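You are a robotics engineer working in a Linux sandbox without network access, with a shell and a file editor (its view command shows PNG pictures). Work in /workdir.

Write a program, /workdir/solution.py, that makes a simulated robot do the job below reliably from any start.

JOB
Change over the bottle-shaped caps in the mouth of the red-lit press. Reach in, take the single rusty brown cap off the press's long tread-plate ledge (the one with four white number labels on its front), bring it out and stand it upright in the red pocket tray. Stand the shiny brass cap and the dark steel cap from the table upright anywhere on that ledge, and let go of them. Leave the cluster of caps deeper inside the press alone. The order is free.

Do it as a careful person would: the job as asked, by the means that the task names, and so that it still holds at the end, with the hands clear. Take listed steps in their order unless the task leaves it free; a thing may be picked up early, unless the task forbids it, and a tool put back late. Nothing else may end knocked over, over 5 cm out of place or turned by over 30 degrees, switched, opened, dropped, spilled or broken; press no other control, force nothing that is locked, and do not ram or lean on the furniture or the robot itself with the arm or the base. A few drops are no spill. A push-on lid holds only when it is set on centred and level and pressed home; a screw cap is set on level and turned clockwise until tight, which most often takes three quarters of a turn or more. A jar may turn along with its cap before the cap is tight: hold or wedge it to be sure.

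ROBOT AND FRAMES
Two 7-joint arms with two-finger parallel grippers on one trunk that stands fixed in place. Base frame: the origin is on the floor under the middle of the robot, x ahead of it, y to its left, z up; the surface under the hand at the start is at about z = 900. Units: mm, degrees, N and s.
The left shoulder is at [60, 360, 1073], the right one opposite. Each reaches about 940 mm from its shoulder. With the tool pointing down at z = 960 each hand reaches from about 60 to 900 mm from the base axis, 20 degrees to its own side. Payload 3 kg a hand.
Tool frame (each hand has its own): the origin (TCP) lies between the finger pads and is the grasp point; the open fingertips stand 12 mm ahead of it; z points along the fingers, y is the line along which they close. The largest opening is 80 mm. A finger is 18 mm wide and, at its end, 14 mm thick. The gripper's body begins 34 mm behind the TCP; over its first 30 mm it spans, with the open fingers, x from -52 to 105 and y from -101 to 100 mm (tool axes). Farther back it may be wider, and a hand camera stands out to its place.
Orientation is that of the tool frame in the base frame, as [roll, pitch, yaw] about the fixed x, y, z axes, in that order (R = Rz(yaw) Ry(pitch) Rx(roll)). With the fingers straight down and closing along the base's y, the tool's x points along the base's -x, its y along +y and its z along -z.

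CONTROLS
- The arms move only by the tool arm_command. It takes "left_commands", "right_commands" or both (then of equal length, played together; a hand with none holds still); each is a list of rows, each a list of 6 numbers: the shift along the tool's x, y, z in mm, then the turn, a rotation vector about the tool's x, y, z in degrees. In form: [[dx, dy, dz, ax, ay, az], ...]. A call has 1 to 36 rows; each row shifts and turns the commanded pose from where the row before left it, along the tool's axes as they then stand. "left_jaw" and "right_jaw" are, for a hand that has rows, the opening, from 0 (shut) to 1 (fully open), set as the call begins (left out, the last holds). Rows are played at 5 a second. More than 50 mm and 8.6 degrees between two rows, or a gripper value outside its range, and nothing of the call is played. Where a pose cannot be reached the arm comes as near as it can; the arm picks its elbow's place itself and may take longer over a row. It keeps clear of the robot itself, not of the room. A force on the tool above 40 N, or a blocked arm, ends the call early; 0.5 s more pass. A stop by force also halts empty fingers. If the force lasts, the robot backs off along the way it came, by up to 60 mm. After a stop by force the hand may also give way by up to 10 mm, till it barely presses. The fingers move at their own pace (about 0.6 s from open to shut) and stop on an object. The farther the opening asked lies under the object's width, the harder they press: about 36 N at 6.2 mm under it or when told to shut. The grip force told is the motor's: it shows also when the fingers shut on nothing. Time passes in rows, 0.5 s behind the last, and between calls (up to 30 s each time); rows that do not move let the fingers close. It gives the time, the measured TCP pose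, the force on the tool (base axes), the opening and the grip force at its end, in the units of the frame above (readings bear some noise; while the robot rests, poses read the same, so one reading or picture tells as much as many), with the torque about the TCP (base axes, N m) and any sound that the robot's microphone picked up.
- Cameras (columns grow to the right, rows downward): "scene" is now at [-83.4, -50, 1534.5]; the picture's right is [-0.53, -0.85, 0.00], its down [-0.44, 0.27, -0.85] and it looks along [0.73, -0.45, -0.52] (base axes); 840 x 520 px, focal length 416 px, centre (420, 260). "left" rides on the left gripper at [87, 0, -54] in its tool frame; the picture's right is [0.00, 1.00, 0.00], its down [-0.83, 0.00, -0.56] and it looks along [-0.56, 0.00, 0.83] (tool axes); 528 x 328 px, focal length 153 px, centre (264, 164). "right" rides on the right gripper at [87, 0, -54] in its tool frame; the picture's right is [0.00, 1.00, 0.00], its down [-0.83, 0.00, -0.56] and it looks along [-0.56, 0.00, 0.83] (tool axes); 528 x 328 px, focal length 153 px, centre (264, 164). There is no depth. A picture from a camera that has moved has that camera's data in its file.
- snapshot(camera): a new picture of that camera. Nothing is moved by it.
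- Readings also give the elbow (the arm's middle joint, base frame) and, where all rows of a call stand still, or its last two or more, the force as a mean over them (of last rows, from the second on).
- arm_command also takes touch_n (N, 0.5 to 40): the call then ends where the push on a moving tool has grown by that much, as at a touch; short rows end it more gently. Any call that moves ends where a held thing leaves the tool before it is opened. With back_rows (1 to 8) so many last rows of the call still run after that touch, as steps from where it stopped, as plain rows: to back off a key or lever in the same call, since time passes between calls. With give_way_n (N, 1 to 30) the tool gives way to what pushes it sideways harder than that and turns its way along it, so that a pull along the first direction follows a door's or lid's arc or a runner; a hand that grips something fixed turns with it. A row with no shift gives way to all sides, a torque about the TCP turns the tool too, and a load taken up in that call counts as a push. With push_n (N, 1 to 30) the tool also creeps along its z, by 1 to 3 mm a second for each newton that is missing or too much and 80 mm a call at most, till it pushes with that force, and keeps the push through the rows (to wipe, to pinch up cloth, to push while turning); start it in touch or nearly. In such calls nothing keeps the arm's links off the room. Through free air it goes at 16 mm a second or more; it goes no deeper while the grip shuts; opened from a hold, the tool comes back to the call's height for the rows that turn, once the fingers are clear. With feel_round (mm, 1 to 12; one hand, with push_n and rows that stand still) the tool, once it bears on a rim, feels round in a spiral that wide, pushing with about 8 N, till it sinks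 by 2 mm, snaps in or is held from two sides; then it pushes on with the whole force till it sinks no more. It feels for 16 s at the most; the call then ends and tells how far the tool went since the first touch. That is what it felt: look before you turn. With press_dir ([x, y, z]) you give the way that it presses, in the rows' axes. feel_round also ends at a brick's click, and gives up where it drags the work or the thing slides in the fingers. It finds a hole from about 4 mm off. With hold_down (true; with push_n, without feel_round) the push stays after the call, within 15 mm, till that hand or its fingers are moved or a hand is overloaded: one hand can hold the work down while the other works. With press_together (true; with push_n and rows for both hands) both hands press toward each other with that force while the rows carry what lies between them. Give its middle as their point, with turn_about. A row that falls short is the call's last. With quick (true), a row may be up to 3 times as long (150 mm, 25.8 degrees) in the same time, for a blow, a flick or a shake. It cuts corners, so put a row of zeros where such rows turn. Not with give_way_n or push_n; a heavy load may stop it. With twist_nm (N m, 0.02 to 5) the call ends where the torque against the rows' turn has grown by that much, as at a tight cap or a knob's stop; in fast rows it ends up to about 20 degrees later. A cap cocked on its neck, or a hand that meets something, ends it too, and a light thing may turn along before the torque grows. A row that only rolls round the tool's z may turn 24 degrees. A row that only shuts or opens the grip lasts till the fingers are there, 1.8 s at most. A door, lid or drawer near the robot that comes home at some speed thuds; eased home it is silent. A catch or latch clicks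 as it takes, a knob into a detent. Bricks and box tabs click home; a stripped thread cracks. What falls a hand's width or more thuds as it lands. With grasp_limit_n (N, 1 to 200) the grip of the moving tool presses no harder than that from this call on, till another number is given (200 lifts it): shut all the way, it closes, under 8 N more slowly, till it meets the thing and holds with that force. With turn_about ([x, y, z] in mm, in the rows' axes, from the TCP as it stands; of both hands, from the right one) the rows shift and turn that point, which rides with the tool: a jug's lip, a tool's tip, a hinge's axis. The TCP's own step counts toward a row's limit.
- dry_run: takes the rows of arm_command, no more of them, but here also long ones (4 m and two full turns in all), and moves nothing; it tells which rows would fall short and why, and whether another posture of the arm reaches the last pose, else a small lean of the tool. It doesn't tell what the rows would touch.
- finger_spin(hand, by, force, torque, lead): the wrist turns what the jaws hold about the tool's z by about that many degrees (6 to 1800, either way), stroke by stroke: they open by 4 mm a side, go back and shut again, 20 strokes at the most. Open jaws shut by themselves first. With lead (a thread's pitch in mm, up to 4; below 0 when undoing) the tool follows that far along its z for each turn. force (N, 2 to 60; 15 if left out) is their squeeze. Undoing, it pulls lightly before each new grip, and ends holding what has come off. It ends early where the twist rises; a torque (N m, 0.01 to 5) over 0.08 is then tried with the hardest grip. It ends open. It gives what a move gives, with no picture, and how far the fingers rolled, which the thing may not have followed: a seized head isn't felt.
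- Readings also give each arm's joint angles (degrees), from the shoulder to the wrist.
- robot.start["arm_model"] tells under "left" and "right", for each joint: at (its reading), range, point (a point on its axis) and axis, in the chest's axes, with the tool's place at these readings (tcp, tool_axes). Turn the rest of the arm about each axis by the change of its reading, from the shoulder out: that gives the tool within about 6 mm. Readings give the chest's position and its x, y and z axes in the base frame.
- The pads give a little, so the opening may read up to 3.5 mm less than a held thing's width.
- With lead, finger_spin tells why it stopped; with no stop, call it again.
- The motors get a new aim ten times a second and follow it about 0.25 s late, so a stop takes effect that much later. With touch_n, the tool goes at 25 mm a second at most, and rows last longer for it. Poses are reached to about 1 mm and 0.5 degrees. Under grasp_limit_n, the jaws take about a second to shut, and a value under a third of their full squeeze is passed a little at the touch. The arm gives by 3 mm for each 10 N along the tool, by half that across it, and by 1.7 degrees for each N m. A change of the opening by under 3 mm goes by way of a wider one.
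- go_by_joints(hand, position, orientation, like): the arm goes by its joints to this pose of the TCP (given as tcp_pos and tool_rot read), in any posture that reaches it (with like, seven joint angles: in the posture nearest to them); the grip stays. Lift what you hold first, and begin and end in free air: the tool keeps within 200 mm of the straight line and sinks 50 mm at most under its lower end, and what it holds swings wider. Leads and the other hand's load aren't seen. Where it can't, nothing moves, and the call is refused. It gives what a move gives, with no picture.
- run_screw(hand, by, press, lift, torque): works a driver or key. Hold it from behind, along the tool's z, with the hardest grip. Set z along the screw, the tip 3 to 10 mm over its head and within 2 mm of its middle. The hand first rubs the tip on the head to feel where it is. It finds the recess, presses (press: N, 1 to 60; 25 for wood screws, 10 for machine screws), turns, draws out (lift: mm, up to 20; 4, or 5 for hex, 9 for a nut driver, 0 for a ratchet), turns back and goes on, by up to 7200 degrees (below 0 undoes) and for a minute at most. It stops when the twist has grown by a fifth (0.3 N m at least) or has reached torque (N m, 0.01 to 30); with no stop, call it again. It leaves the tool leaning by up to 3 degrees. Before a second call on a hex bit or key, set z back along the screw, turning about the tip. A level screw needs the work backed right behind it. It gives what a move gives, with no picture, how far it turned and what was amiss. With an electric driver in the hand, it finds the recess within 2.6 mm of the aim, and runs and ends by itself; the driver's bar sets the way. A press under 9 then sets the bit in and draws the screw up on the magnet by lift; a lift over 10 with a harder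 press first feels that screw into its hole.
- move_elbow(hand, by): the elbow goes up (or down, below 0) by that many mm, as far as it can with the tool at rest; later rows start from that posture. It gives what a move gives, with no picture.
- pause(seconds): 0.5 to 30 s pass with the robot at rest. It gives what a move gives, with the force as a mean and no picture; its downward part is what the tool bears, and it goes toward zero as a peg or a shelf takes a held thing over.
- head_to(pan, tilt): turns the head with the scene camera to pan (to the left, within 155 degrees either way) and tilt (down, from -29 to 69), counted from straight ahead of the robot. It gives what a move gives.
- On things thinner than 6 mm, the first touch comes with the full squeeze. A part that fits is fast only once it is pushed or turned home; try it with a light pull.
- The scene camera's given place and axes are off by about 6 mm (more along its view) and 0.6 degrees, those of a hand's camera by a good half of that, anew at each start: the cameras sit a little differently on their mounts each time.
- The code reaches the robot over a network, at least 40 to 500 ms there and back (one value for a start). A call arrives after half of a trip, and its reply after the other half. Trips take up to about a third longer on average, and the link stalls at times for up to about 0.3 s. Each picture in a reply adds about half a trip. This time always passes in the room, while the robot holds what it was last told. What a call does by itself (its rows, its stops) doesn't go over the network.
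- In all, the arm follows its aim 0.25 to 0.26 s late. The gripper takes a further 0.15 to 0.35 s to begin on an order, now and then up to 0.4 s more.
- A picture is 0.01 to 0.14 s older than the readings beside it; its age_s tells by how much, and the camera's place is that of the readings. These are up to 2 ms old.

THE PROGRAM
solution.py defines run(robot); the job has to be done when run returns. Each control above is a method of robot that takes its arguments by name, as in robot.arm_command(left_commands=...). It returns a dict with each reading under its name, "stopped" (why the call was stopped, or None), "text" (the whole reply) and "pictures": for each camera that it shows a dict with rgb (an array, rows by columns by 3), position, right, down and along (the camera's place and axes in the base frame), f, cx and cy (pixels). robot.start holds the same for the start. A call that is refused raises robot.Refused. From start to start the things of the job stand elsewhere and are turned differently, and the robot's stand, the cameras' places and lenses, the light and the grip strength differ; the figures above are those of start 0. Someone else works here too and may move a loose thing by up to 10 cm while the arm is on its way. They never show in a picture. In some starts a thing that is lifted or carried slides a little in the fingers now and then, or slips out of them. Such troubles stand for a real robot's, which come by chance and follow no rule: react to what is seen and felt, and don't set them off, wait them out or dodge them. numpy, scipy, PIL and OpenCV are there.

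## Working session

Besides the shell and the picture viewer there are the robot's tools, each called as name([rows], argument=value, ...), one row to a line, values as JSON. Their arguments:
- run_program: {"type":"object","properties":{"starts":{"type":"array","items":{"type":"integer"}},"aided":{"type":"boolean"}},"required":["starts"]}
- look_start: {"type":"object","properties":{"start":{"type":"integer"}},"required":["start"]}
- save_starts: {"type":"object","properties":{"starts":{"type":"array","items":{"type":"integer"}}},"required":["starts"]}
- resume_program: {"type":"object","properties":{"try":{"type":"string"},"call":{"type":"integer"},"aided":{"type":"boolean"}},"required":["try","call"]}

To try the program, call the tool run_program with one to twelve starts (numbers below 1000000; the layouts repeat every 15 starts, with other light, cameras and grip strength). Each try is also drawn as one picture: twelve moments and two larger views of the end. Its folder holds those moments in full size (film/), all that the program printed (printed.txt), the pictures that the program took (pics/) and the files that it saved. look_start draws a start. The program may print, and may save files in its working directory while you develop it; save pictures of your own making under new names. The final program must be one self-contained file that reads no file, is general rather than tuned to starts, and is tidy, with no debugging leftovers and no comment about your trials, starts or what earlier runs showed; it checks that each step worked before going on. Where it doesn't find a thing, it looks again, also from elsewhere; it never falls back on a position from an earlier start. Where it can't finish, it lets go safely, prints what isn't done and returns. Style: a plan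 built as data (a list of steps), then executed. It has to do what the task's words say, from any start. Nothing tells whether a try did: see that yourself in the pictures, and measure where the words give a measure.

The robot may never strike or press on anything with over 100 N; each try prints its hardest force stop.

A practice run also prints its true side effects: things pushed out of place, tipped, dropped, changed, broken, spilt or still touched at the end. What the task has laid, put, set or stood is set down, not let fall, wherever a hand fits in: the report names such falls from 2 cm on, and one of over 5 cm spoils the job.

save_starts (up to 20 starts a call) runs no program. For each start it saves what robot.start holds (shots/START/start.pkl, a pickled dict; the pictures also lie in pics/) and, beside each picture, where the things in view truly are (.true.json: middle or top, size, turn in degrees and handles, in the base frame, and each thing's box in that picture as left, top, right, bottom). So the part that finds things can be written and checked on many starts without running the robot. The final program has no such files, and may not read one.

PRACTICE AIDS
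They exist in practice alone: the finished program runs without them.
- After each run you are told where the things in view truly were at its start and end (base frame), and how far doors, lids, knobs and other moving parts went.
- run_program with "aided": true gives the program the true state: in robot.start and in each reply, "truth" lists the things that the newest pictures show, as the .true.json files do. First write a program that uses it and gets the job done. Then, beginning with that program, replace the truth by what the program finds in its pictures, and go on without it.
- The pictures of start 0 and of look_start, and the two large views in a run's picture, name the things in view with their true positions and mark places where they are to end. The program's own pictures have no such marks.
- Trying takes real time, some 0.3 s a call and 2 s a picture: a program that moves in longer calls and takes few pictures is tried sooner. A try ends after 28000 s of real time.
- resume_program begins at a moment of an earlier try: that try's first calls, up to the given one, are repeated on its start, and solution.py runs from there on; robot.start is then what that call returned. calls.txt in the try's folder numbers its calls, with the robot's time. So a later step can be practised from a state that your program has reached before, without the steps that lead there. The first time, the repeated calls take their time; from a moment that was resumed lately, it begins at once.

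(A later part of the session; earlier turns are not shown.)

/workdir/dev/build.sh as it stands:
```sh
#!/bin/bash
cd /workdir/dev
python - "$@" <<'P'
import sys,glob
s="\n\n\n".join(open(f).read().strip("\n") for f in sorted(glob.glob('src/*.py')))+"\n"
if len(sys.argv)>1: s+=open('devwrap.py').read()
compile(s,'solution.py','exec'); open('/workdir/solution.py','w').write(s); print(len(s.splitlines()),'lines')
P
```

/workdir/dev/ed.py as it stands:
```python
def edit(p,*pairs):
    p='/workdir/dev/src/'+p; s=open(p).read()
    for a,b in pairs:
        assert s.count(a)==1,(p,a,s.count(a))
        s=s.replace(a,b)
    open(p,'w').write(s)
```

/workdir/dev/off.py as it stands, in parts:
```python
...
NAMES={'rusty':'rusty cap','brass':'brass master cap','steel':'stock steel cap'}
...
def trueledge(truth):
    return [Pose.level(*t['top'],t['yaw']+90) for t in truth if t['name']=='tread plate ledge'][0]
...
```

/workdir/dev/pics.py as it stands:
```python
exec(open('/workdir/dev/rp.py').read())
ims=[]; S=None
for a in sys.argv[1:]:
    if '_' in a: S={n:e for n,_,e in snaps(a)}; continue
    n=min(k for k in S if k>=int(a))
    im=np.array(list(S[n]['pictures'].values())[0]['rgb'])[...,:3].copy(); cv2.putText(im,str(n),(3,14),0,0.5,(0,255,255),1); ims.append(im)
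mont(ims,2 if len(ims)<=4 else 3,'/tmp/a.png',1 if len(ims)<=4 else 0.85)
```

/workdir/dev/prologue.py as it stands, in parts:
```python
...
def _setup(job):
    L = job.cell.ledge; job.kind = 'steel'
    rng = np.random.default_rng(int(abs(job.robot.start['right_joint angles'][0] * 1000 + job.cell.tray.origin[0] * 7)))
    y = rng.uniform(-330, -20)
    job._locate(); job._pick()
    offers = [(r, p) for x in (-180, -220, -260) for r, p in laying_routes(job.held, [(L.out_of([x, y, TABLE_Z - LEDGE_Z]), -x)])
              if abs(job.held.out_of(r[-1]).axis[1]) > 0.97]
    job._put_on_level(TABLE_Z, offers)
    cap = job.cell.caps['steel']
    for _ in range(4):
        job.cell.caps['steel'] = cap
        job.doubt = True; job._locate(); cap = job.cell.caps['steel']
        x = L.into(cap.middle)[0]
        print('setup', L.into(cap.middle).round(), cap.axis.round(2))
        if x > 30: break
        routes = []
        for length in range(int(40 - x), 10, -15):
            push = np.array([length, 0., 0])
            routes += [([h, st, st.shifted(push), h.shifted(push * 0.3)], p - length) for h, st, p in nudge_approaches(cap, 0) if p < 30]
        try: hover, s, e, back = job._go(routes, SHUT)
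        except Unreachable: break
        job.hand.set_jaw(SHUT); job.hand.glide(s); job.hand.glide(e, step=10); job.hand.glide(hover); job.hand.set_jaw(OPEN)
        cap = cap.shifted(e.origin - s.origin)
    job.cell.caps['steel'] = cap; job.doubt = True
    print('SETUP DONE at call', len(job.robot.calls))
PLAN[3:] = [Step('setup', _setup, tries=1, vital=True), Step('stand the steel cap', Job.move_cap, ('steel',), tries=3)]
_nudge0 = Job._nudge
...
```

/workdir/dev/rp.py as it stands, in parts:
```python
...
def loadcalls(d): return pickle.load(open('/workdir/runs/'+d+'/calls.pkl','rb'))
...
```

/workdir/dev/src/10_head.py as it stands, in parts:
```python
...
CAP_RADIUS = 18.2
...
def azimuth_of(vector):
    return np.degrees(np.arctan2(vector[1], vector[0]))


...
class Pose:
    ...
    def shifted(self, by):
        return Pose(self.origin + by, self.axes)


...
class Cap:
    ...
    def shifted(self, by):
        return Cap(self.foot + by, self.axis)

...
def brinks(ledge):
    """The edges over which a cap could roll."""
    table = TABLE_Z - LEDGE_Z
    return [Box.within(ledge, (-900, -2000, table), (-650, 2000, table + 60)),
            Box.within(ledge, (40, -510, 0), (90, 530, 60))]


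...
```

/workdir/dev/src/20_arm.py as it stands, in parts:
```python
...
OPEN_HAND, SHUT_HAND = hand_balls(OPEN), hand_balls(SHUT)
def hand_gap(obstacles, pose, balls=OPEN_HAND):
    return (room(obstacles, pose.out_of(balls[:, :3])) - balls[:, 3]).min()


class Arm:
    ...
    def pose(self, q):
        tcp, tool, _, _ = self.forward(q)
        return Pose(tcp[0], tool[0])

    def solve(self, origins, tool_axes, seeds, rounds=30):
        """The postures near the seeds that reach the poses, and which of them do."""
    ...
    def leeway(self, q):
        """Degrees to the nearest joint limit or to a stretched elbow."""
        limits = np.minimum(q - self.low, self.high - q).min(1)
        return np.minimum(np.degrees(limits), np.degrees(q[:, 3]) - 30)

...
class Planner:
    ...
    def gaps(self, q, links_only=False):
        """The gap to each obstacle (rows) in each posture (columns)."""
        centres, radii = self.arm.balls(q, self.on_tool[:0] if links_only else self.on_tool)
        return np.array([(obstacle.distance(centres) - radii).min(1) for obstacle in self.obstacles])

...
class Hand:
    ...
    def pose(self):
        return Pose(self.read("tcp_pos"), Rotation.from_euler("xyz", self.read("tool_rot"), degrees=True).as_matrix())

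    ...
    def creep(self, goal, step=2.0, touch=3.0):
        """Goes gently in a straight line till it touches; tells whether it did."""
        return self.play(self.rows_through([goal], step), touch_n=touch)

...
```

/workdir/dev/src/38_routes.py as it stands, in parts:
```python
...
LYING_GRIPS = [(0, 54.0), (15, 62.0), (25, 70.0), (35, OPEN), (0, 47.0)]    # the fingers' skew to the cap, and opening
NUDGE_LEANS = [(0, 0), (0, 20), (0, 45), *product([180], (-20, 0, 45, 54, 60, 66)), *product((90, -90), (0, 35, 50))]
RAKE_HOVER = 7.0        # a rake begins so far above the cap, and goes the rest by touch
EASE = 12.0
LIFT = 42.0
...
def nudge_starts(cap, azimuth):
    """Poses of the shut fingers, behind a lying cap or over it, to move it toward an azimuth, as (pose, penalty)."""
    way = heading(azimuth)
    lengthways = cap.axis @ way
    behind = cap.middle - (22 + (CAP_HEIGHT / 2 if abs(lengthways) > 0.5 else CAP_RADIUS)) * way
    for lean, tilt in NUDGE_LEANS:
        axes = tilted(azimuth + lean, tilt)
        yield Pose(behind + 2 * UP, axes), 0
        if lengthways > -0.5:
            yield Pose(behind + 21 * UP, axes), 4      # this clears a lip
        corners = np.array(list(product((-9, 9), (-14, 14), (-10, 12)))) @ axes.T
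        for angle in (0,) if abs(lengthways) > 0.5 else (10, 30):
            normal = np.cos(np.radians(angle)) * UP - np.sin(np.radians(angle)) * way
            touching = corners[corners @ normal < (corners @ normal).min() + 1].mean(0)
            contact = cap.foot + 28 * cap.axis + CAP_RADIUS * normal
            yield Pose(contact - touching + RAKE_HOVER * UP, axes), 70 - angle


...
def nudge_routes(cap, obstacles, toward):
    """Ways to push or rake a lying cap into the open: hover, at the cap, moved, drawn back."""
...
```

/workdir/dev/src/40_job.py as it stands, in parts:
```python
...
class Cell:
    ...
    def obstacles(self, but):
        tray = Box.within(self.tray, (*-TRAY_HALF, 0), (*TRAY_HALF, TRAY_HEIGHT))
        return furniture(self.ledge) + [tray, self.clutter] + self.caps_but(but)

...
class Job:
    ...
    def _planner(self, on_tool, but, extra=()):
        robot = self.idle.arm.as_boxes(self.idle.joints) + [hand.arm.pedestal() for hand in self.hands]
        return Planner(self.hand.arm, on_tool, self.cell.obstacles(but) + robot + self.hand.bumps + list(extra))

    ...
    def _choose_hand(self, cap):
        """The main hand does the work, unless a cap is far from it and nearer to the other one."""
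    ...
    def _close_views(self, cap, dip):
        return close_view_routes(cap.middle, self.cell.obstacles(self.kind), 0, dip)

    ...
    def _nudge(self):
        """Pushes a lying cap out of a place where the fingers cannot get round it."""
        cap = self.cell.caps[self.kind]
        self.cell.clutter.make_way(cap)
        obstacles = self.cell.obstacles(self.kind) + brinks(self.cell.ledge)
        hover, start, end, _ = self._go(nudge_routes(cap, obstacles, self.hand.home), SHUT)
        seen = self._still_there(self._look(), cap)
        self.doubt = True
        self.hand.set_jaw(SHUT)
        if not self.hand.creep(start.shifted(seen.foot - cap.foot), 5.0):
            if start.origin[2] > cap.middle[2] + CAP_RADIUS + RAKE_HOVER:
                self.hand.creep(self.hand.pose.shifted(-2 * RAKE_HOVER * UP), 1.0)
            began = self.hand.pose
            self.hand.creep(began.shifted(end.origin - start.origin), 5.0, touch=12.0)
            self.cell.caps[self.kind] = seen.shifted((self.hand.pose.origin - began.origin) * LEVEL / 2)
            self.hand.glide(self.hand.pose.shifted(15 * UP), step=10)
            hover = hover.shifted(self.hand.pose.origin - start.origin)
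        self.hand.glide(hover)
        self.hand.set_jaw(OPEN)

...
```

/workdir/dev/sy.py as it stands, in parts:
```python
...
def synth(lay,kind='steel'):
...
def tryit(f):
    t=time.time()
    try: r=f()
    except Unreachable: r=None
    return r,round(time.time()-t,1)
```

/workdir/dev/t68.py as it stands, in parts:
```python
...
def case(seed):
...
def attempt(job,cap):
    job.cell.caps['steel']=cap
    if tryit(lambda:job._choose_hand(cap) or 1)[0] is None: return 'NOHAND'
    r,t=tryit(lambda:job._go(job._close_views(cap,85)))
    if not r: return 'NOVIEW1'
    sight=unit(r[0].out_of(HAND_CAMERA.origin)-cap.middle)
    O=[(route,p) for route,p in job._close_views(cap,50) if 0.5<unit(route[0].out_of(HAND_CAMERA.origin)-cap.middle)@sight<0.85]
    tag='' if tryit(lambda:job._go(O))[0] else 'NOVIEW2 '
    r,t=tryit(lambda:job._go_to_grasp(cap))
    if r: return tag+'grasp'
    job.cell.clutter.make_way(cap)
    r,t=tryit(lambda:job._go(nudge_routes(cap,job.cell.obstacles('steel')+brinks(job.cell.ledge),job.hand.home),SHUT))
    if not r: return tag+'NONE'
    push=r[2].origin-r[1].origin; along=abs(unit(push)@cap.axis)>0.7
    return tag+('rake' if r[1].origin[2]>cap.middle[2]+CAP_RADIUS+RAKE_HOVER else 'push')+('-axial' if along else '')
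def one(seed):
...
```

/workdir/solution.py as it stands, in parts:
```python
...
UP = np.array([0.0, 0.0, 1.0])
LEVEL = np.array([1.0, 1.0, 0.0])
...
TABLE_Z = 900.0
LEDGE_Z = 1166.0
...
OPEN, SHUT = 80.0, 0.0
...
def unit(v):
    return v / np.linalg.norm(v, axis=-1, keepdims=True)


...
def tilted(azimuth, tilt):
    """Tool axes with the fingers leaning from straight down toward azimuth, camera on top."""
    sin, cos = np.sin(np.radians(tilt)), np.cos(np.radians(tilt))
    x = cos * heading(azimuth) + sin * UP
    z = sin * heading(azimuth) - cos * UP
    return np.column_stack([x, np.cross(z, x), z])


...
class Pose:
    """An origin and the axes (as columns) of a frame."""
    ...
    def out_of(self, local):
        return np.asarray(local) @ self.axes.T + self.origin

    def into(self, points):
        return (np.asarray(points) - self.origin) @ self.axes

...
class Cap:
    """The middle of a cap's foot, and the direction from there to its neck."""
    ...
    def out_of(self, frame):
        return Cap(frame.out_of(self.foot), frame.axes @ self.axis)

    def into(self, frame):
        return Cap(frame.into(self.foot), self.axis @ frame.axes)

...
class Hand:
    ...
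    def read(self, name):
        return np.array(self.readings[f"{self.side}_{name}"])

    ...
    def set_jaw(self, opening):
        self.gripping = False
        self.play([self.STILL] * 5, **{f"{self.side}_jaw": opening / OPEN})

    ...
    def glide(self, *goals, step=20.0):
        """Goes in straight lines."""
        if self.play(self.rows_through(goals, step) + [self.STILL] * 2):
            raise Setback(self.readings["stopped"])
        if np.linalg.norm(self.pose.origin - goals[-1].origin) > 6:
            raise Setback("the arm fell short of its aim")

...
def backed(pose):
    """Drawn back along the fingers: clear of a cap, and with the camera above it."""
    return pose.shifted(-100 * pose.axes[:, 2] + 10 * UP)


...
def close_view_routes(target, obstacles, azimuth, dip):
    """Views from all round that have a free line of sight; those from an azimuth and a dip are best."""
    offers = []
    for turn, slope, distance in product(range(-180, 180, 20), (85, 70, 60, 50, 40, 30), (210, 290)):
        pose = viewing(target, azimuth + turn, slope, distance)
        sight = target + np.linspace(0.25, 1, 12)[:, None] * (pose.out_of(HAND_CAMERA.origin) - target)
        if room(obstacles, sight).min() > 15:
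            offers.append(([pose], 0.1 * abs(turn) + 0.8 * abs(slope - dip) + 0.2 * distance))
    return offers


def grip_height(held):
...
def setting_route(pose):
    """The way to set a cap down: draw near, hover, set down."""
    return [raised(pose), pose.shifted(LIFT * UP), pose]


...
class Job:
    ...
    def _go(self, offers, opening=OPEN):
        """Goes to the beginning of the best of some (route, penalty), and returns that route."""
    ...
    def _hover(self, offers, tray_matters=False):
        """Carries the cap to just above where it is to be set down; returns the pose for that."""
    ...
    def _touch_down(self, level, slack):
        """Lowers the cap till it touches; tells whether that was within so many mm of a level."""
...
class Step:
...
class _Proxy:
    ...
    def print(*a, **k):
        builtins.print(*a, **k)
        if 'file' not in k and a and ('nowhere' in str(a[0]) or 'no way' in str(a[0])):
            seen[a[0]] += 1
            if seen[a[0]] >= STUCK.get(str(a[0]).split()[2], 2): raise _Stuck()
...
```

run_program(starts=[400,401,403], aided=true)

```text
start 400: the program ran to its end; ended at 75 s after 43 calls; force stops 0; side effects: none; picture: runs/031_start400/film.png
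truly, at the start (base frame, mm): rusty cap middle [835.0, -330.0, 1205.0], turned -90.0 degrees; pocket tray middle [279.0, -330.0, 915.0], turned -90.0 degrees; brass master cap middle [267.0, -120.0, 939.0], turned -131.0 degrees; tread plate ledge top [855.0, 0.0, 1166.0], turned -90.0 degrees; stock steel cap middle [311.0, 36.0, 939.0], turned 28.0 degrees; right start button middle [485.0, -255.0, 962.0], slid to -0.0 (shut 0.0, open 4.0)
truly, at the end (base frame, mm): rusty cap middle [835.0, -330.0, 1205.0], turned -90.0 degrees; pocket tray middle [279.0, -330.0, 915.0], turned -90.0 degrees; brass master cap middle [267.0, -120.0, 939.0], turned -131.0 degrees; tread plate ledge top [855.0, 0.0, 1166.0], turned -90.0 degrees; stock steel cap middle [576.0, 40.0, 939.0], turned -17.0 degrees; left start button middle [485.0, 255.0, 962.0], slid to -0.0 (shut 0.0, open 4.0); scouring sponge middle [459.0, -110.0, 916.0]; right start button middle [485.0, -255.0, 962.0], slid to -0.0 (shut 0.0, open 4.0)
truly, parts that move: right start button slides from 0 (shut) to 4 (open) mm: -0 at the start, -0 to -0 on the way, -0 at the end; gauge plunger slides from 0 (shut) to 32 (open) mm: -0 at the start, -0 to -0 on the way, -0 at the end; parts scale tare button slides from 0 (shut) to 2 (open) mm: -0 at the start, -0 to -0 on the way, -0 at the end; left start button slides from 0 (shut) to 4 (open) mm: -0 at the start, -0 to -0 on the way, -0 at the end
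setup: the arm finds no way there
Not done: the rusty cap is not known to stand in the tray; the brass cap is not known to stand on the ledge; the steel cap is not known to stand on the ledge
cpu 15 clock 75.3

start 401: the program ran to its end; ended at 79 s after 43 calls; force stops 0; side effects: none; picture: runs/031_start401/film.png
truly, at the start (base frame, mm): rusty cap middle [912.0, -269.0, 1205.0], turned 46.0 degrees; pocket tray middle [282.0, -280.0, 915.0], turned -90.0 degrees; brass master cap middle [278.0, -72.0, 939.0], turned -82.0 degrees; tread plate ledge top [905.0, 50.0, 1166.0], turned -90.0 degrees; stock steel cap middle [302.0, 102.0, 939.0], turned 37.0 degrees
truly, at the end (base frame, mm): rusty cap middle [912.0, -269.0, 1205.0], turned 46.0 degrees; pocket tray middle [282.0, -280.0, 915.0], turned -90.0 degrees; brass master cap middle [278.0, -72.0, 939.0], turned -82.0 degrees; tread plate ledge top [905.0, 50.0, 1166.0], turned -90.0 degrees; stock steel cap middle [586.0, -507.0, 939.0], turned -53.0 degrees; pocket tray middle [476.0, -409.0, 915.0], turned -94.0 degrees; right start button middle [535.0, -205.0, 962.0], slid to -0.0 (shut 0.0, open 4.0); parts scale middle [555.0, -700.0, 909.0], turned -90.0 degrees; parts scale tare button middle [469.0, -755.0, 919.0], slid to -0.0 (shut 0.0, open 2.0); scouring sponge middle [462.0, -60.0, 916.0]
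truly, parts that move: gauge plunger slides from 0 (shut) to 32 (open) mm: -0 at the start, -0 to -0 on the way, -0 at the end; right start button slides from 0 (shut) to 4 (open) mm: -0 at the start, -0 to -0 on the way, -0 at the end; left start button slides from 0 (shut) to 4 (open) mm: -0 at the start, -0 to -0 on the way, -0 at the end; parts scale tare button slides from 0 (shut) to 2 (open) mm: -0 at the start, -0 to -0 on the way, -0 at the end
setup: the arm finds no way there
Not done: the rusty cap is not known to stand in the tray; the brass cap is not known to stand on the ledge; the steel cap is not known to stand on the ledge
cpu 11 clock 79.3

start 403: the program ran to its end; ended at 136 s after 66 calls; force stops 0; side effects: none; picture: runs/031_start403/film.png
truly, at the start (base frame, mm): rusty cap middle [867.0, -273.0, 1205.0], turned -105.0 degrees; pocket tray middle [325.0, -280.0, 915.0], turned -90.0 degrees; brass master cap middle [289.0, -107.0, 939.0], turned 159.0 degrees; tread plate ledge top [905.0, 50.0, 1166.0], turned -90.0 degrees; stock steel cap middle [335.0, 203.0, 939.0], turned -154.0 degrees; right start button middle [535.0, -205.0, 962.0], slid to -0.0 (shut 0.0, open 4.0)
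truly, at the end (base frame, mm): rusty cap middle [867.0, -273.0, 1205.0], turned -105.0 degrees; pocket tray middle [325.0, -280.0, 915.0], turned -90.0 degrees; brass master cap middle [289.0, -107.0, 939.0], turned 159.0 degrees; tread plate ledge top [905.0, 50.0, 1166.0], turned -90.0 degrees; stock steel cap middle [625.0, 91.0, 939.0], turned -178.0 degrees; left start button middle [535.0, 305.0, 962.0], slid to -0.0 (shut 0.0, open 4.0); scouring sponge middle [505.0, -60.0, 916.0]; right start button middle [535.0, -205.0, 962.0], slid to -0.0 (shut 0.0, open 4.0)
truly, parts that move: right start button slides from 0 (shut) to 4 (open) mm: -0 at the start, -0 to -0 on the way, -0 at the end; gauge plunger slides from 0 (shut) to 32 (open) mm: -0 at the start, -0 to -0 on the way, -0 at the end; parts scale tare button slides from 0 (shut) to 2 (open) mm: -0 at the start, -0 to -0 on the way, -0 at the end; left start button slides from 0 (shut) to 4 (open) mm: -0 at the start, -0 to -0 on the way, -0 at the end
setup: the fingers are empty
setup: the arm finds no way there
Not done: the rusty cap is not known to stand in the tray; the brass cap is not known to stand on the ledge; the steel cap is not known to stand on the ledge
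cpu 18 clock 135.3
```

```bash
cd /workdir/dev; export OMP_NUM_THREADS=1
python - <<'E'
s=open('/workdir/dev/prologue.py').read()
a=s.index("    offers = [(r, p) for x in"); b=s.index("    for _ in range(4):")
s=s[:a]+'''    offers = []
    for x, az, tilt in product((-190, -210, -230, -250), (90, -90), (0, 5, 10)):
        axes = tilted(az, tilt)
        offers.append((setting_route(Pose(L.out_of([x, y, TABLE_Z - LEDGE_Z + 20]) - axes @ job.held.foot, axes)), -x))
    job._hover(offers); job._touch_down(TABLE_Z, 16)
    cap = job.held.out_of(job.hand.pose); job.held = None
    job.hand.set_jaw(OPEN); job.hand.glide(backed(job.hand.pose))
    cap = Cap(cap.foot * LEVEL + (0, 0, 918), unit(cap.axis * LEVEL))
'''+s[b:]
s=s.replace("Step('setup', _setup, tries=1","Step('setup', _setup, tries=2")
open('/workdir/dev/prologue.py','w').write(s)
E
cat > t72.py <<'E'
exec(open('/workdir/dev/sy.py').read())
for lay in (10,11,13):
  for y in (-330,-180,-20):
    job=synth(lay); L=job.cell.ledge; job.held=Cap(np.zeros(3)-45*UP,UP).into(Pose(np.zeros(3),tilted(0,45)))
    offers=[]
    for x, az, tilt in product((-190, -210, -230, -250), (90, -90), (0, 5, 10)):
        axes = tilted(az, tilt)
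        offers.append((setting_route(Pose(L.out_of([x, y, TABLE_Z - LEDGE_Z + 20]) - axes @ job.held.foot, axes)), -x))
    r,t=tryit(lambda:job._go(offers)); print(lay,y,r and L.into(r[-1].origin).round(),t)
E
python t72.py
./build.sh dev; cat prologue.py >> ../solution.py; python -c "compile(open('/workdir/solution.py').read(),'s','exec')"
```

```text
10 -330 [-190. -356. -209.] 0.8
10 -180 [-190. -206. -209.] 0.7
10 -20 [-190.  -49. -212.] 0.6
11 -330 [-190. -356. -209.] 0.8
11 -180 [-190. -206. -209.] 0.7
11 -20 [-190.  -52. -214.] 0.6
13 -330 [-190. -356. -209.] 0.7
13 -180 [-190. -206. -209.] 0.7
13 -20 [-190.  -52. -214.] 0.6
1905 lines
```

run_program(starts=[400,401,406], aided=true)

```text
start 400: the program ran to its end; ended at 901 s after 415 calls; force stops 0; side effects: none; picture: runs/032_start400/film.png
truly, at the start (base frame, mm): rusty cap middle [835.0, -330.0, 1205.0], turned -90.0 degrees; pocket tray middle [279.0, -330.0, 915.0], turned -90.0 degrees; brass master cap middle [267.0, -120.0, 939.0], turned -131.0 degrees; tread plate ledge top [855.0, 0.0, 1166.0], turned -90.0 degrees; stock steel cap middle [311.0, 36.0, 939.0], turned 28.0 degrees; right start button middle [485.0, -255.0, 962.0], slid to -0.0 (shut 0.0, open 4.0)
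truly, at the end (base frame, mm): rusty cap middle [835.0, -330.0, 1205.0], turned -90.0 degrees; pocket tray middle [279.0, -330.0, 915.0], turned -90.0 degrees; brass master cap middle [267.0, -120.0, 939.0], turned -131.0 degrees; tread plate ledge top [855.0, 0.0, 1166.0], turned -90.0 degrees; stock steel cap middle [822.0, -74.0, 1205.0], turned -18.0 degrees; inner right reject bin middle [1016.0, -128.0, 967.0], turned -90.0 degrees; right start button middle [485.0, -255.0, 962.0], slid to -0.0 (shut 0.0, open 4.0)
truly, parts that move: right start button slides from 0 (shut) to 4 (open) mm: -0 at the start, -0 to -0 on the way, -0 at the end; gauge plunger slides from 0 (shut) to 32 (open) mm: -0 at the start, -0 to -0 on the way, -0 at the end; parts scale tare button slides from 0 (shut) to 2 (open) mm: -0 at the start, -0 to -0 on the way, -0 at the end; left start button slides from 0 (shut) to 4 (open) mm: -0 at the start, -0 to -0 on the way, -0 at the end; right pin carriage slides from 0 (shut) to 485 (open) mm: 215 at the start, 215 to 215 on the way, 215 at the end
setup [-191. -249. -248.] [-0.02 -1.    0.  ]
setup [ -48. -251. -248.] [ 0.01 -1.    0.  ]
setup [  18. -252. -248.] [-0.01 -1.    0.  ]
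SETUP DONE at call 74
nudge from [  18. -252. -248.] [-0.02 -1.    0.  ] call 82
nudge from [  17. -251. -248.] [ 0.03 -1.    0.  ] call 105
nudge from [  18. -251. -248.] [ 0.01 -1.    0.  ] call 129
nudge from [  18. -251. -248.] [ 0.01 -1.    0.  ] call 153
nudge from [  18. -251. -248.] [ 0.02 -1.    0.  ] call 177
nudge from [  17. -251. -248.] [ 0.02 -1.    0.  ] call 201
nudge from [  18. -251. -248.] [ 0.02 -1.    0.  ] call 225
nudge from [  18. -252. -248.] [ 0.02 -1.    0.  ] call 249
nudge from [  17. -252. -248.] [ 0.03 -1.    0.  ] call 273
stand the steel cap: it takes too many grips
nudge from [   5. -251. -248.] [ 0.01 -1.    0.  ] call 298
nudge from [   6. -251. -248.] [ 0.03 -1.    0.  ] call 322
nudge from [   6. -251. -248.] [ 0.02 -1.    0.  ] call 345
Not done: the rusty cap is not known to stand in the tray; the brass cap is not known to stand on the ledge; the steel cap is not known to stand on the ledge
cpu 125 clock 901.1

start 401: the program ran to its end; ended at 415 s after 188 calls; force stops 0; side effects: none; picture: runs/032_start401/film.png
truly, at the start (base frame, mm): rusty cap middle [912.0, -269.0, 1205.0], turned 46.0 degrees; pocket tray middle [282.0, -280.0, 915.0], turned -90.0 degrees; brass master cap middle [278.0, -72.0, 939.0], turned -82.0 degrees; tread plate ledge top [905.0, 50.0, 1166.0], turned -90.0 degrees; stock steel cap middle [302.0, 102.0, 939.0], turned 37.0 degrees
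truly, at the end (base frame, mm): rusty cap middle [912.0, -269.0, 1205.0], turned 46.0 degrees; pocket tray middle [282.0, -280.0, 915.0], turned -90.0 degrees; brass master cap middle [278.0, -72.0, 939.0], turned -82.0 degrees; tread plate ledge top [905.0, 50.0, 1166.0], turned -90.0 degrees; stock steel cap middle [877.0, -123.0, 1205.0], turned -54.0 degrees; right start button middle [535.0, -205.0, 962.0], slid to -0.0 (shut 0.0, open 4.0); inner right reject bin middle [1066.0, -78.0, 967.0], turned -90.0 degrees
truly, parts that move: gauge plunger slides from 0 (shut) to 32 (open) mm: -0 at the start, -0 to -0 on the way, -0 at the end; right start button slides from 0 (shut) to 4 (open) mm: -0 at the start, -0 to -0 on the way, -0 at the end; left start button slides from 0 (shut) to 4 (open) mm: -0 at the start, -0 to -0 on the way, -0 at the end; parts scale tare button slides from 0 (shut) to 2 (open) mm: -0 at the start, -0 to -0 on the way, -0 at the end
setup [-196. -173. -248.] [ 0.01 -1.    0.  ]
setup [ -40. -174. -248.] [ 0.01 -1.    0.  ]
setup [  20. -172. -248.] [ 0.03 -1.    0.  ]
setup [  21. -172. -248.] [ 0.04 -1.    0.  ]
SETUP DONE at call 107
nudge from [  22. -172. -248.] [ 0.03 -1.    0.  ] call 116
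Not done: the rusty cap is not known to stand in the tray; the brass cap is not known to stand on the ledge; the steel cap is not known to stand on the ledge
cpu 50 clock 414.3

start 406: the program ran to its end; ended at 487 s after 200 calls; force stops 0; side effects: none; picture: runs/032_start406/film.png
truly, at the start (base frame, mm): rusty cap middle [892.0, -364.0, 1205.0], turned -46.0 degrees; pocket tray middle [317.0, -380.0, 915.0], turned -90.0 degrees; brass master cap middle [322.0, -202.0, 939.0], turned 148.0 degrees; tread plate ledge top [905.0, -50.0, 1166.0], turned -90.0 degrees; stock steel cap middle [347.0, 22.0, 939.0], turned 49.0 degrees; right start button middle [535.0, -305.0, 962.0], slid to -0.0 (shut 0.0, open 4.0)
truly, at the end (base frame, mm): rusty cap middle [892.0, -364.0, 1205.0], turned -46.0 degrees; pocket tray middle [317.0, -380.0, 915.0], turned -90.0 degrees; brass master cap middle [322.0, -202.0, 939.0], turned 148.0 degrees; tread plate ledge top [905.0, -50.0, 1166.0], turned -90.0 degrees; stock steel cap middle [874.0, -224.0, 1205.0], turned -178.0 degrees; inner right reject bin middle [1066.0, -178.0, 967.0], turned -90.0 degrees; right start button middle [535.0, -305.0, 962.0], slid to -0.0 (shut 0.0, open 4.0)
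truly, parts that move: right start button slides from 0 (shut) to 4 (open) mm: -0 at the start, -0 to -0 on the way, -0 at the end; parts scale tare button slides from 0 (shut) to 2 (open) mm: -0 at the start, -0 to -0 on the way, -0 at the end; left start button slides from 0 (shut) to 4 (open) mm: -0 at the start, -0 to -0 on the way, -0 at the end
setup [-194.  -72. -248.] [-0.13 -0.99  0.  ]
setup [   5.  -73. -248.] [ 0.01 -1.    0.  ]
setup [   6.  -72. -248.] [ 0.02 -1.    0.  ]
setup [   6.  -72. -248.] [ 0.01 -1.    0.  ]
SETUP DONE at call 104
nudge from [   7.  -73. -248.] [ 0.01 -1.    0.  ] call 113
nudge from [   7.  -72. -248.] [ 0.02 -1.    0.  ] call 133
nudge from [ -22.  -74. -248.] [ 0.04 -1.    0.  ] call 156
Not done: the rusty cap is not known to stand in the tray; the brass cap is not known to stand on the ledge; the steel cap is not known to stand on the ledge
cpu 79 clock 486.7
```

```bash
cd /workdir/dev; export OMP_NUM_THREADS=1; cat > t73.py <<'E'
exec(open('/workdir/dev/rp.py').read())
d=sys.argv[1]; start,calls=loadcalls(d); L=trueledge(start['truth'])
for n,(name,kw,o,st) in enumerate(calls,1):
    if o=='refused' or not int(sys.argv[2])<=n<=int(sys.argv[3]): continue
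    if name=='arm_command' and '_nudge' in st:
        s='right' if 'right_commands' in kw else 'left'
        A=Rotation.from_euler('xyz',o[s+'_tool_rot'],degrees=True).as_matrix()
        print(n,st[2],L.into(o[s+'_tcp_pos']).round(1),'az %.0f tilt %.0f'%(azimuth_of(A[:,2]),np.degrees(np.arccos(-A[2,2]))),'xup %.2f'%A[2,0],o[s+'_wrist_force'],(o['stopped'] or '')[:60])
    if name=='snapshot' and '_nudge' in st:
        print(n,'truth',[(L.into(t['centre']).round(),t['yaw']) for t in o['truth'] if t['name']==NAMES['steel'] and abs(t['tilt'])>45])
E
python t73.py 032_start400 80 130; python t73.py 032_start400 270 370; echo; python t73.py 032_start401 100 140; echo; python t73.py 032_start406 100 170; python pics.py 032_start400 76 80 85 295
```

```text
87 truth [(array([  18., -253., -248.]), -180.0)]
88 _nudge [-156.8 -236.6 -180.1] az -1 tilt 66 xup 0.91 [-0.5, -0.3, -0.4] 
89 _nudge [  11.4 -238.9 -209.6] az -1 tilt 66 xup 0.91 [-0.4, 0.8, -0.1] 
90 _nudge [  12.3 -238.8 -217.4] az -1 tilt 66 xup 0.91 [0.7, -0.2, 0.3] stopped in row 11 (right hand): the force on the tool change
91 _nudge [ -14.1 -239.3 -218.7] az -1 tilt 66 xup 0.91 [0.4, -1.2, 0.0] 
92 _nudge [ -14.5 -238.9 -202.9] az -1 tilt 66 xup 0.91 [-0.3, -0.7, -0.1] 
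93 _nudge [-184.1 -237.3 -174.2] az -1 tilt 66 xup 0.91 [-0.2, 0.0, 0.9] 
94 _nudge [-184.  -237.2 -174.3] az -1 tilt 66 xup 0.91 [-0.5, -0.2, -0.6] 
111 truth [(array([  18., -253., -248.]), 180.0)]
112 _nudge [-157.3 -243.8 -179.8] az 2 tilt 66 xup 0.91 [-0.1, -0.6, -0.8] 
113 _nudge [  15.1 -237.8 -209.2] az 2 tilt 66 xup 0.91 [0.0, 0.4, -1.0] 
114 _nudge [  15.5 -238.3 -217.8] az 2 tilt 66 xup 0.91 [0.3, -0.1, -0.1] stopped in row 12 (right hand): the force on the tool change
115 _nudge [  -9.7 -240.7 -216.3] az 2 tilt 66 xup 0.92 [0.1, 0.9, 0.6] 
116 _nudge [  -9.7 -239.3 -202. ] az 2 tilt 66 xup 0.91 [-0.1, 0.0, 0.2] 
117 _nudge [-180.8 -244.8 -172.3] az 2 tilt 66 xup 0.91 [-0.3, 0.1, 0.6] 
118 _nudge [-181.1 -245.  -172.2] az 2 tilt 66 xup 0.91 [-0.3, 0.2, -0.7] 
279 truth [(array([  17., -253., -248.]), -180.0)]
280 _nudge [-157.1 -245.3 -179.8] az 2 tilt 66 xup 0.91 [0.6, -0.3, -0.2] 
281 _nudge [  15.9 -239.9 -208.4] az 2 tilt 66 xup 0.91 [0.1, -0.3, -0.1] 
282 _nudge [  16.6 -239.9 -218.3] az 2 tilt 66 xup 0.92 [0.7, 0.7, 1.1] stopped in row 13 (right hand): the force on the tool change
283 _nudge [ -10. -240. -218.] az 2 tilt 66 xup 0.92 [0.9, 0.2, 0.1] 
284 _nudge [ -10.4 -240.3 -203. ] az 2 tilt 66 xup 0.91 [-0.4, 1.4, 0.0] 
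285 _nudge [-179.  -245.7 -173.5] az 2 tilt 66 xup 0.92 [0.2, 0.8, -0.2] 
286 _nudge [-179.  -245.7 -173.4] az 2 tilt 66 xup 0.91 [0.4, 0.4, -0.9] 
305 truth [(array([   6., -253., -248.]), -180.0)]
306 _nudge [-169.  -241.9 -180. ] az 1 tilt 66 xup 0.91 [-0.1, 0.4, -0.6] 
307 _nudge [   0.4 -239.7 -208.7] az 1 tilt 66 xup 0.91 [-0.9, -0.4, 0.1] 
308 _nudge [   1.4 -239.3 -217.4] az 1 tilt 66 xup 0.91 [-0.3, 0.3, 0.7] stopped in row 12 (right hand): the force on the tool change
309 _nudge [ -25.9 -240.2 -216.3] az 1 tilt 66 xup 0.91 [-0.1, 0.3, -0.4] 
310 _nudge [ -25.8 -239.8 -202.2] az 1 tilt 66 xup 0.91 [-0.8, -0.2, -0.1] 
311 _nudge [-196.1 -243.8 -172.7] az 1 tilt 66 xup 0.91 [0.4, 0.0, 0.4] 
312 _nudge [-196.  -243.7 -172.7] az 1 tilt 66 xup 0.91 [-0.2, 0.3, 0.4] 
329 truth [(array([   6., -253., -248.]), -180.0)]
330 _nudge [-168.9 -244.5 -179.7] az 1 tilt 66 xup 0.91 [-0.1, 0.1, -0.4] 
331 _nudge [  -0.1 -239.4 -210.3] az 2 tilt 66 xup 0.91 [0.2, -0.8, -0.8] 
332 _nudge [  -0.4 -240.1 -217.5] az 1 tilt 66 xup 0.91 [0.6, -0.2, 0.5] stopped in row 10 (right hand): the force on the tool change
333 _nudge [ -26.5 -240.3 -216.4] az 1 tilt 66 xup 0.91 [-0.4, -0.4, 0.4] 
334 _nudge [ -26.6 -240.3 -202.1] az 1 tilt 66 xup 0.91 [-0.8, 0.6, -0.4] 
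335 _nudge [-196.8 -245.3 -171.5] az 2 tilt 66 xup 0.91 [0.7, 0.6, -0.1] 
336 _nudge [-196.7 -245.2 -171.4] az 2 tilt 66 xup 0.91 [-0.7, -0.3, -0.4] 
352 truth [(array([   6., -253., -248.]), -180.0)]
353 _nudge [-169.1 -243.4 -179.7] az 1 tilt 66 xup 0.91 [-0.4, 1.1, -0.7] 
354 _nudge [   4.9 -239.5 -208.5] az 1 tilt 66 xup 0.91 [-1.1, 0.1, -0.1] 
355 _nudge [   4.4 -239.6 -218.1] az 1 tilt 66 xup 0.91 [0.1, -0.5, 0.7] stopped in row 13 (right hand): the force on the tool change
356 _nudge [ -22.2 -239.4 -217.4] az 1 tilt 66 xup 0.91 [0.4, -0.8, 1.6] 
357 _nudge [ -22.5 -239.4 -202. ] az 1 tilt 66 xup 0.91 [0.1, -0.1, 0.2] 
358 _nudge [-191.9 -244.1 -173.4] az 1 tilt 66 xup 0.91 [0.3, -0.8, 0.0] 
359 _nudge [-191.8 -244.  -173.4] az 1 tilt 66 xup 0.91 [0.6, 0.0, 0.6] 

122 truth [(array([  22., -173., -248.]), -179.0)]
123 _nudge [-142.6 -165.  -180.7] az 2 tilt 54 xup 0.81 [0.7, 0.6, -0.4] 
124 _nudge [  30.1 -159.7 -209.4] az 2 tilt 54 xup 0.81 [-0.7, -0.3, -0.7] 
125 _nudge [  31.2 -159.2 -222.2] az 2 tilt 54 xup 0.81 [0.6, -0.5, 1.2] 
126 _nudge [-108.5 -162.8 -222.1] az 2 tilt 54 xup 0.81 [0.1, 2.7, 3.8] 
127 _nudge [-107.7 -164.7 -207.8] az 2 tilt 54 xup 0.81 [-0.3, 0.0, -0.2] 
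128 _nudge [-278.4 -170.2 -178.4] az 2 tilt 54 xup 0.81 [0.1, 0.4, -0.1] 
129 _nudge [-278.3 -170.2 -178.4] az 2 tilt 54 xup 0.81 [-0.6, -0.2, 0.5] 

118 truth [(array([   6.,  -75., -248.]), 0.0)]
119 _nudge [-168.8  -64.2 -179.6] az 1 tilt 66 xup 0.91 [-0.7, -0.6, -0.7] 
120 _nudge [   3.   -61.5 -210.8] az 1 tilt 66 xup 0.91 [0.4, -0.5, 0.0] 
121 _nudge [   3.3  -61.4 -217.8] az 1 tilt 66 xup 0.91 [0.0, 0.0, 0.8] stopped in row 10 (right hand): the force on the tool change
122 _nudge [-183.4  -63.8 -219.6] az 1 tilt 66 xup 0.91 [-0.1, 0.2, 0.3] 
123 _nudge [-183.7  -64.4 -204.5] az 1 tilt 66 xup 0.91 [-0.3, 0.2, -1.0] 
124 _nudge [-353.3  -67.7 -174.6] az 1 tilt 66 xup 0.91 [0.5, 0.2, -0.6] 
125 _nudge [-353.2  -67.6 -174.6] az 1 tilt 66 xup 0.91 [-0.3, -1.3, -0.2] 
139 truth [(array([   6.,  -75., -248.]), 0.0)]
140 _nudge [-159.9  -63.6 -181. ] az 1 tilt 54 xup 0.81 [-0.1, 0.2, -0.2] 
141 _nudge [  12.1  -60.6 -210.1] az 1 tilt 54 xup 0.81 [0.0, -0.2, -0.1] 
142 _nudge [  12.5  -60.7 -220.2] az 1 tilt 54 xup 0.81 [-0.6, 0.1, 0.1] stopped in row 14 (right hand): the force on the tool change
143 _nudge [-175.1  -63.  -218.3] az 1 tilt 54 xup 0.81 [-0.1, -0.4, 0.0] 
144 _nudge [-174.9  -63.7 -203.3] az 1 tilt 54 xup 0.81 [0.2, -0.8, 0.5] 
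145 _nudge [-345.1  -65.5 -173.4] az 1 tilt 54 xup 0.81 [-0.1, 0.3, 0.3] 
146 _nudge [-345.1  -65.4 -173.4] az 1 tilt 54 xup 0.81 [-0.3, 0.0, 0.0] 
162 truth [(array([ -22.,  -76., -248.]), 2.0)]
163 _nudge [-188.8  -69.1 -180.5] az 3 tilt 54 xup 0.81 [1.1, 0.2, 0.0] 
164 _nudge [ -16.4  -61.5 -209.3] az 3 tilt 54 xup 0.81 [0.1, -0.3, 0.4] 
165 _nudge [ -15.5  -61.5 -221.6] az 3 tilt 54 xup 0.81 [0.4, 0.2, 0.6] stopped in row 14 (right hand): the force on the tool change
166 _nudge [-153.9  -68.1 -217.5] az 2 tilt 54 xup 0.81 [3.0, 0.1, 8.2] 
167 _nudge [-154.2  -68.  -206.1] az 3 tilt 54 xup 0.81 [0.5, 0.2, 0.6] 
168 _nudge [-323.9  -75.6 -176.8] az 3 tilt 54 xup 0.81 [-0.2, -0.4, 0.4] 
169 _nudge [-323.8  -75.5 -176.8] az 3 tilt 54 xup 0.81 [0.2, -0.4, -0.3] 
```

View /tmp/a.png

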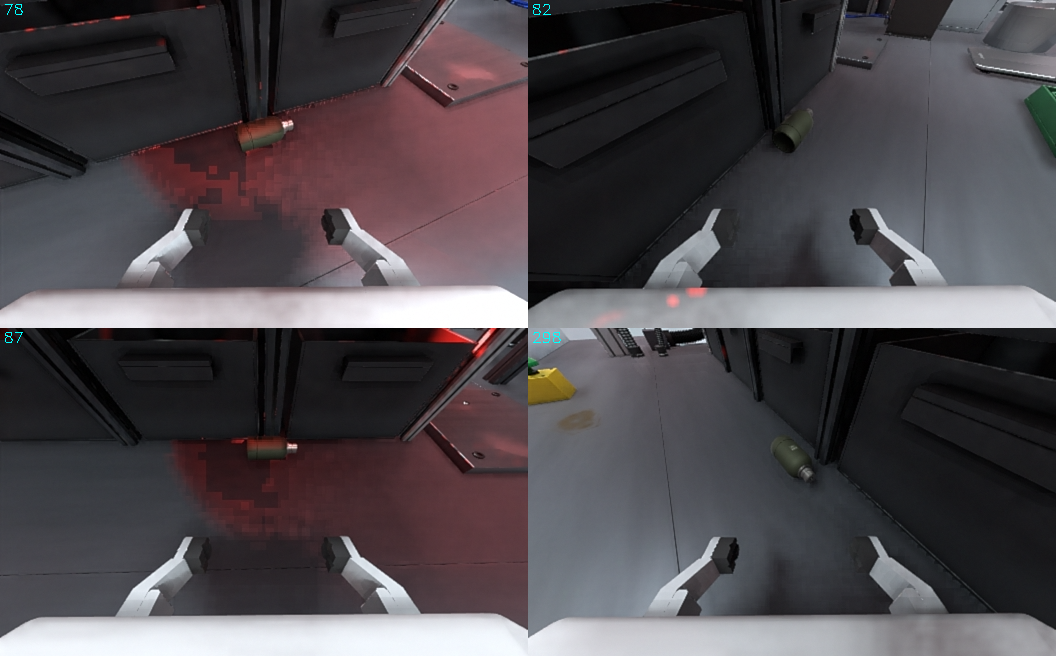

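```bash
cd /workdir/dev; export OMP_NUM_THREADS=1; cat > /tmp/e.py <<'E'
exec(open('/workdir/dev/ed.py').read())
edit('38_routes.py',
('''        corners = np.array(list(product((-9, 9), (-14, 14), (-10, 12)))) @ axes.T
        for angle in (0,) if abs(lengthways) > 0.5 else (10, 30):
            normal = np.cos(np.radians(angle)) * UP - np.sin(np.radians(angle)) * way
            touching = corners[corners @ normal < (corners @ normal).min() + 1].mean(0)
            contact = cap.foot + 28 * cap.axis + CAP_RADIUS * normal
            yield Pose(contact - touching + RAKE_HOVER * UP, axes), 70 - angle
''','''        tips = np.array(list(product((-9, 9), (-14, 14), [12]))) @ axes.T
        for angle in (0,) if abs(lengthways) > 0.5 else RAKE_ANGLES:
            normal = np.cos(np.radians(angle)) * UP - np.sin(np.radians(angle)) * way
            if axes[:, 2] @ normal < 0:
                touching = tips[tips @ normal < (tips @ normal).min() + 1].mean(0)
                contact = cap.foot + 28 * cap.axis + CAP_RADIUS * normal
                yield Pose(contact - touching + RAKE_HOVER * UP, axes), 120 - 2 * angle
'''),
("RAKE_HOVER = 7.0        # a rake begins so far above the cap, and goes the rest by touch\n",
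"""RAKE_ANGLES = (12, 23, 35, 44)      # how far behind the top of a cap the fingertips bear on it; the farther the better
RAKE_HOVER = 7.0        # a rake begins so far above the cap, and goes the rest by touch
RAKE_BITE = 2.0         # and then presses in so far
"""))
edit('40_job.py',
('''                self.hand.creep(self.hand.pose.shifted(-2 * RAKE_HOVER * UP), 1.0)
''','''                self.hand.creep(self.hand.pose.shifted(-2 * RAKE_HOVER * UP), 1.0)
                self.hand.glide(self.hand.pose.shifted(-RAKE_BITE * UP))
'''),("5.0, touch=12.0)","5.0, touch=15.0)"))
E
python /tmp/e.py; python - <<'E'
s=open('/workdir/dev/t68.py').read()
s=s.replace("+('-axial' if along else '')","+('-axial' if along else '')+' tilt%.0f'%np.degrees(np.arccos(-r[1].axes[2,2]))")
open('/workdir/dev/t68.py','w').write(s)
E
timeout 570 python t68.py bins 0 40
```

```text
Counter({'grasp': 13, 'rake tilt66': 12, 'rake tilt54': 7, 'NONE': 4, 'push tilt45': 2, 'rake tilt60': 2}) cpu mean 5.375 max 16
(5, 10, (33, -202, 101), 'NONE', 4)
(13, 13, (35, -42, 92), 'NONE', 11)
(18, 13, (28, -328, -118), 'NONE', 4)
(21, 4, (22, -97, 132), 'NONE', 6)
```

```bash
cd /workdir/dev; export OMP_NUM_THREADS=1; cat > t74.py <<'E'
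import sys; A=sys.argv[1:]; sys.argv=['x',A[0]]; __name__='x'
exec(open('/workdir/dev/t68.py').read())
for seed in map(int,A[1:]):
    lay,job,cap,where=case(seed); job.cell.caps['steel']=cap; job._choose_hand(cap); job._go(job._close_views(cap,85))
    obs=job.cell.obstacles('steel')+brinks(job.cell.ledge)
    O=nudge_routes(cap,obs,job.hand.home); pl=job._planner(SHUT_HAND,'steel')
    g=np.array([[hand_gap(pl.obstacles,p,SHUT_HAND) for p in r] for r,_ in O])
    print(seed,lay,where,job.hand.side,'span',np.linalg.norm(cap.middle-job.hand.arm.shoulder).round(),len(O),'roomy',(g.min(1)>=3).sum())
    seen=set()
    for k in np.argsort(-g.min(1)):
        r=O[k][0]; key=(round(azimuth_of(r[2].origin-r[1].origin)),round(azimuth_of(r[1].axes[:,2])),round(np.degrees(np.arccos(-r[1].axes[2,2]))),tuple(job.cell.ledge.into(r[1].origin).round()))
        if key in seen: continue
        seen.add(key); q,ok=job.hand.arm.solve(np.tile(r[1].origin,(len(pl.SEEDS),1)),np.tile(r[1].axes,(len(pl.SEEDS),1,1)),pl.SEEDS)
        ok2=ok&(job.hand.arm.leeway(q)>6)
        print('   way,az,tilt',key[:3],np.array(key[3]),g[k].round(),'ik',ok.sum(),ok2.sum(),pl.gaps(q[ok2],True).min(0).max().round() if ok2.any() else '')
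        if len(seen)>=5: break
E
python t74.py bins 5 13 18 21
```

```text
5 10 (33, -202, 101) right span 857.0 1326 roomy 16
   way,az,tilt (-169, 11, 66) [  31. -213. -210.] [34. 13. 28. 25.] ik 26 13 8.0
   way,az,tilt (-169, 11, 66) [  35. -213. -211.] [34. 10. 27. 18.] ik 27 14 5.0
   way,az,tilt (-169, 11, 60) [  33. -213. -209.] [42. 10. 26. 30.] ik 28 21 15.0
   way,az,tilt (-169, 11, 60) [  36. -212. -210.] [40.  9. 27. 40.] ik 28 21 14.0
   way,az,tilt (-169, 11, 54) [  34. -213. -209.] [31.  3. 29.  9.] ik 21 15 39.0
13 13 (35, -42, 92) left span 961.0 1148 roomy 30
   way,az,tilt (-178, 2, 66) [  32.  -53. -210.] [57. 14. 28. 47.] ik 0 0 
   way,az,tilt (-178, 2, 60) [  34.  -53. -209.] [44. 13. 26. 67.] ik 0 0 
   way,az,tilt (-178, 2, 66) [  35.  -53. -211.] [54. 11. 27. 62.] ik 0 0 
   way,az,tilt (-178, 2, 60) [  37.  -53. -210.] [41.  9. 34. 49.] ik 0 0 
   way,az,tilt (-178, 2, 54) [  35.  -53. -209.] [32.  4. 25. 75.] ik 0 0 
18 13 (28, -328, -118) right span 890.0 1272 roomy 0
   way,az,tilt (152, -28, 66) [  30. -317. -210.] [38. -3. 28. 34.] ik 22 21 12.0
   way,az,tilt (152, -28, 66) [  33. -319. -211.] [36. -6. 27.  8.] ik 22 21 10.0
   way,az,tilt (152, -28, 60) [  31. -318. -209.] [28. -9. 26. 43.] ik 22 22 21.0
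   way,az,tilt (152, -28, 60) [  34. -319. -210.] [ 25. -12.  34.   8.] ik 22 22 19.0
   way,az,tilt (152, -28, 54) [  33. -318. -209.] [ 18. -15.  25.  40.] ik 23 23 33.0
21 4 (22, -97, 132) right span 847.0 1254 roomy 0
   way,az,tilt (-138, 42, 66) [  27. -107. -210.] [ 17. -11.  28.  10.] ik 16 11 7.0
   way,az,tilt (-138, 42, 66) [  29. -105. -211.] [ 16. -13.   6.  41.] ik 16 11 5.0
   way,az,tilt (-138, 42, 60) [  28. -106. -209.] [  9. -15.  26.  17.] ik 22 15 13.0
   way,az,tilt (-138, 42, 60) [  30. -104. -210.] [  7. -18.  27.  17.] ik 21 14 11.0
   way,az,tilt (-138, 42, 54) [  29. -105. -209.] [  2. -20. -14.  12.] ik 23 14 16.0
```

```bash
cd /workdir/dev; export OMP_NUM_THREADS=1; cat > /tmp/e.py <<'E'
exec(open('/workdir/dev/ed.py').read())
edit('38_routes.py',
("NUDGE_LEANS = [(0, 0), (0, 20), (0, 45), *product([180], (-20, 0, 45, 54, 60, 66)), *product((90, -90), (0, 35, 50))]\n",
"""NUDGE_LEANS = [(0, 0), (0, 20), (0, 45), (180, -20), (180, 0), (180, 45), *product((90, -90), (0, 35, 50)),
               *product((180, 160, -160, 140, -140), (54, 60, 66))]     # the fingers' azimuth to the way, and tilt
"""))
E
python /tmp/e.py; timeout 570 python t68.py bins 0 60
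```

```text
Counter({'grasp': 19, 'rake tilt66': 17, 'rake tilt54': 13, 'rake tilt60': 5, 'NONE': 5, 'rake-axial tilt60': 1}) cpu mean 7.55 max 23
(5, 10, (33, -202, 101), 'NONE', 8)
(13, 13, (35, -42, 92), 'NONE', 14)
(28, 9, (37, -67, 77), 'NONE', 12)
(45, 13, (18, -68, 111), 'NONE', 11)
(49, 0, (25, -473, -131), 'rake-axial tilt60', 20)
(52, 14, (20, -199, 88), 'NONE', 12)
```

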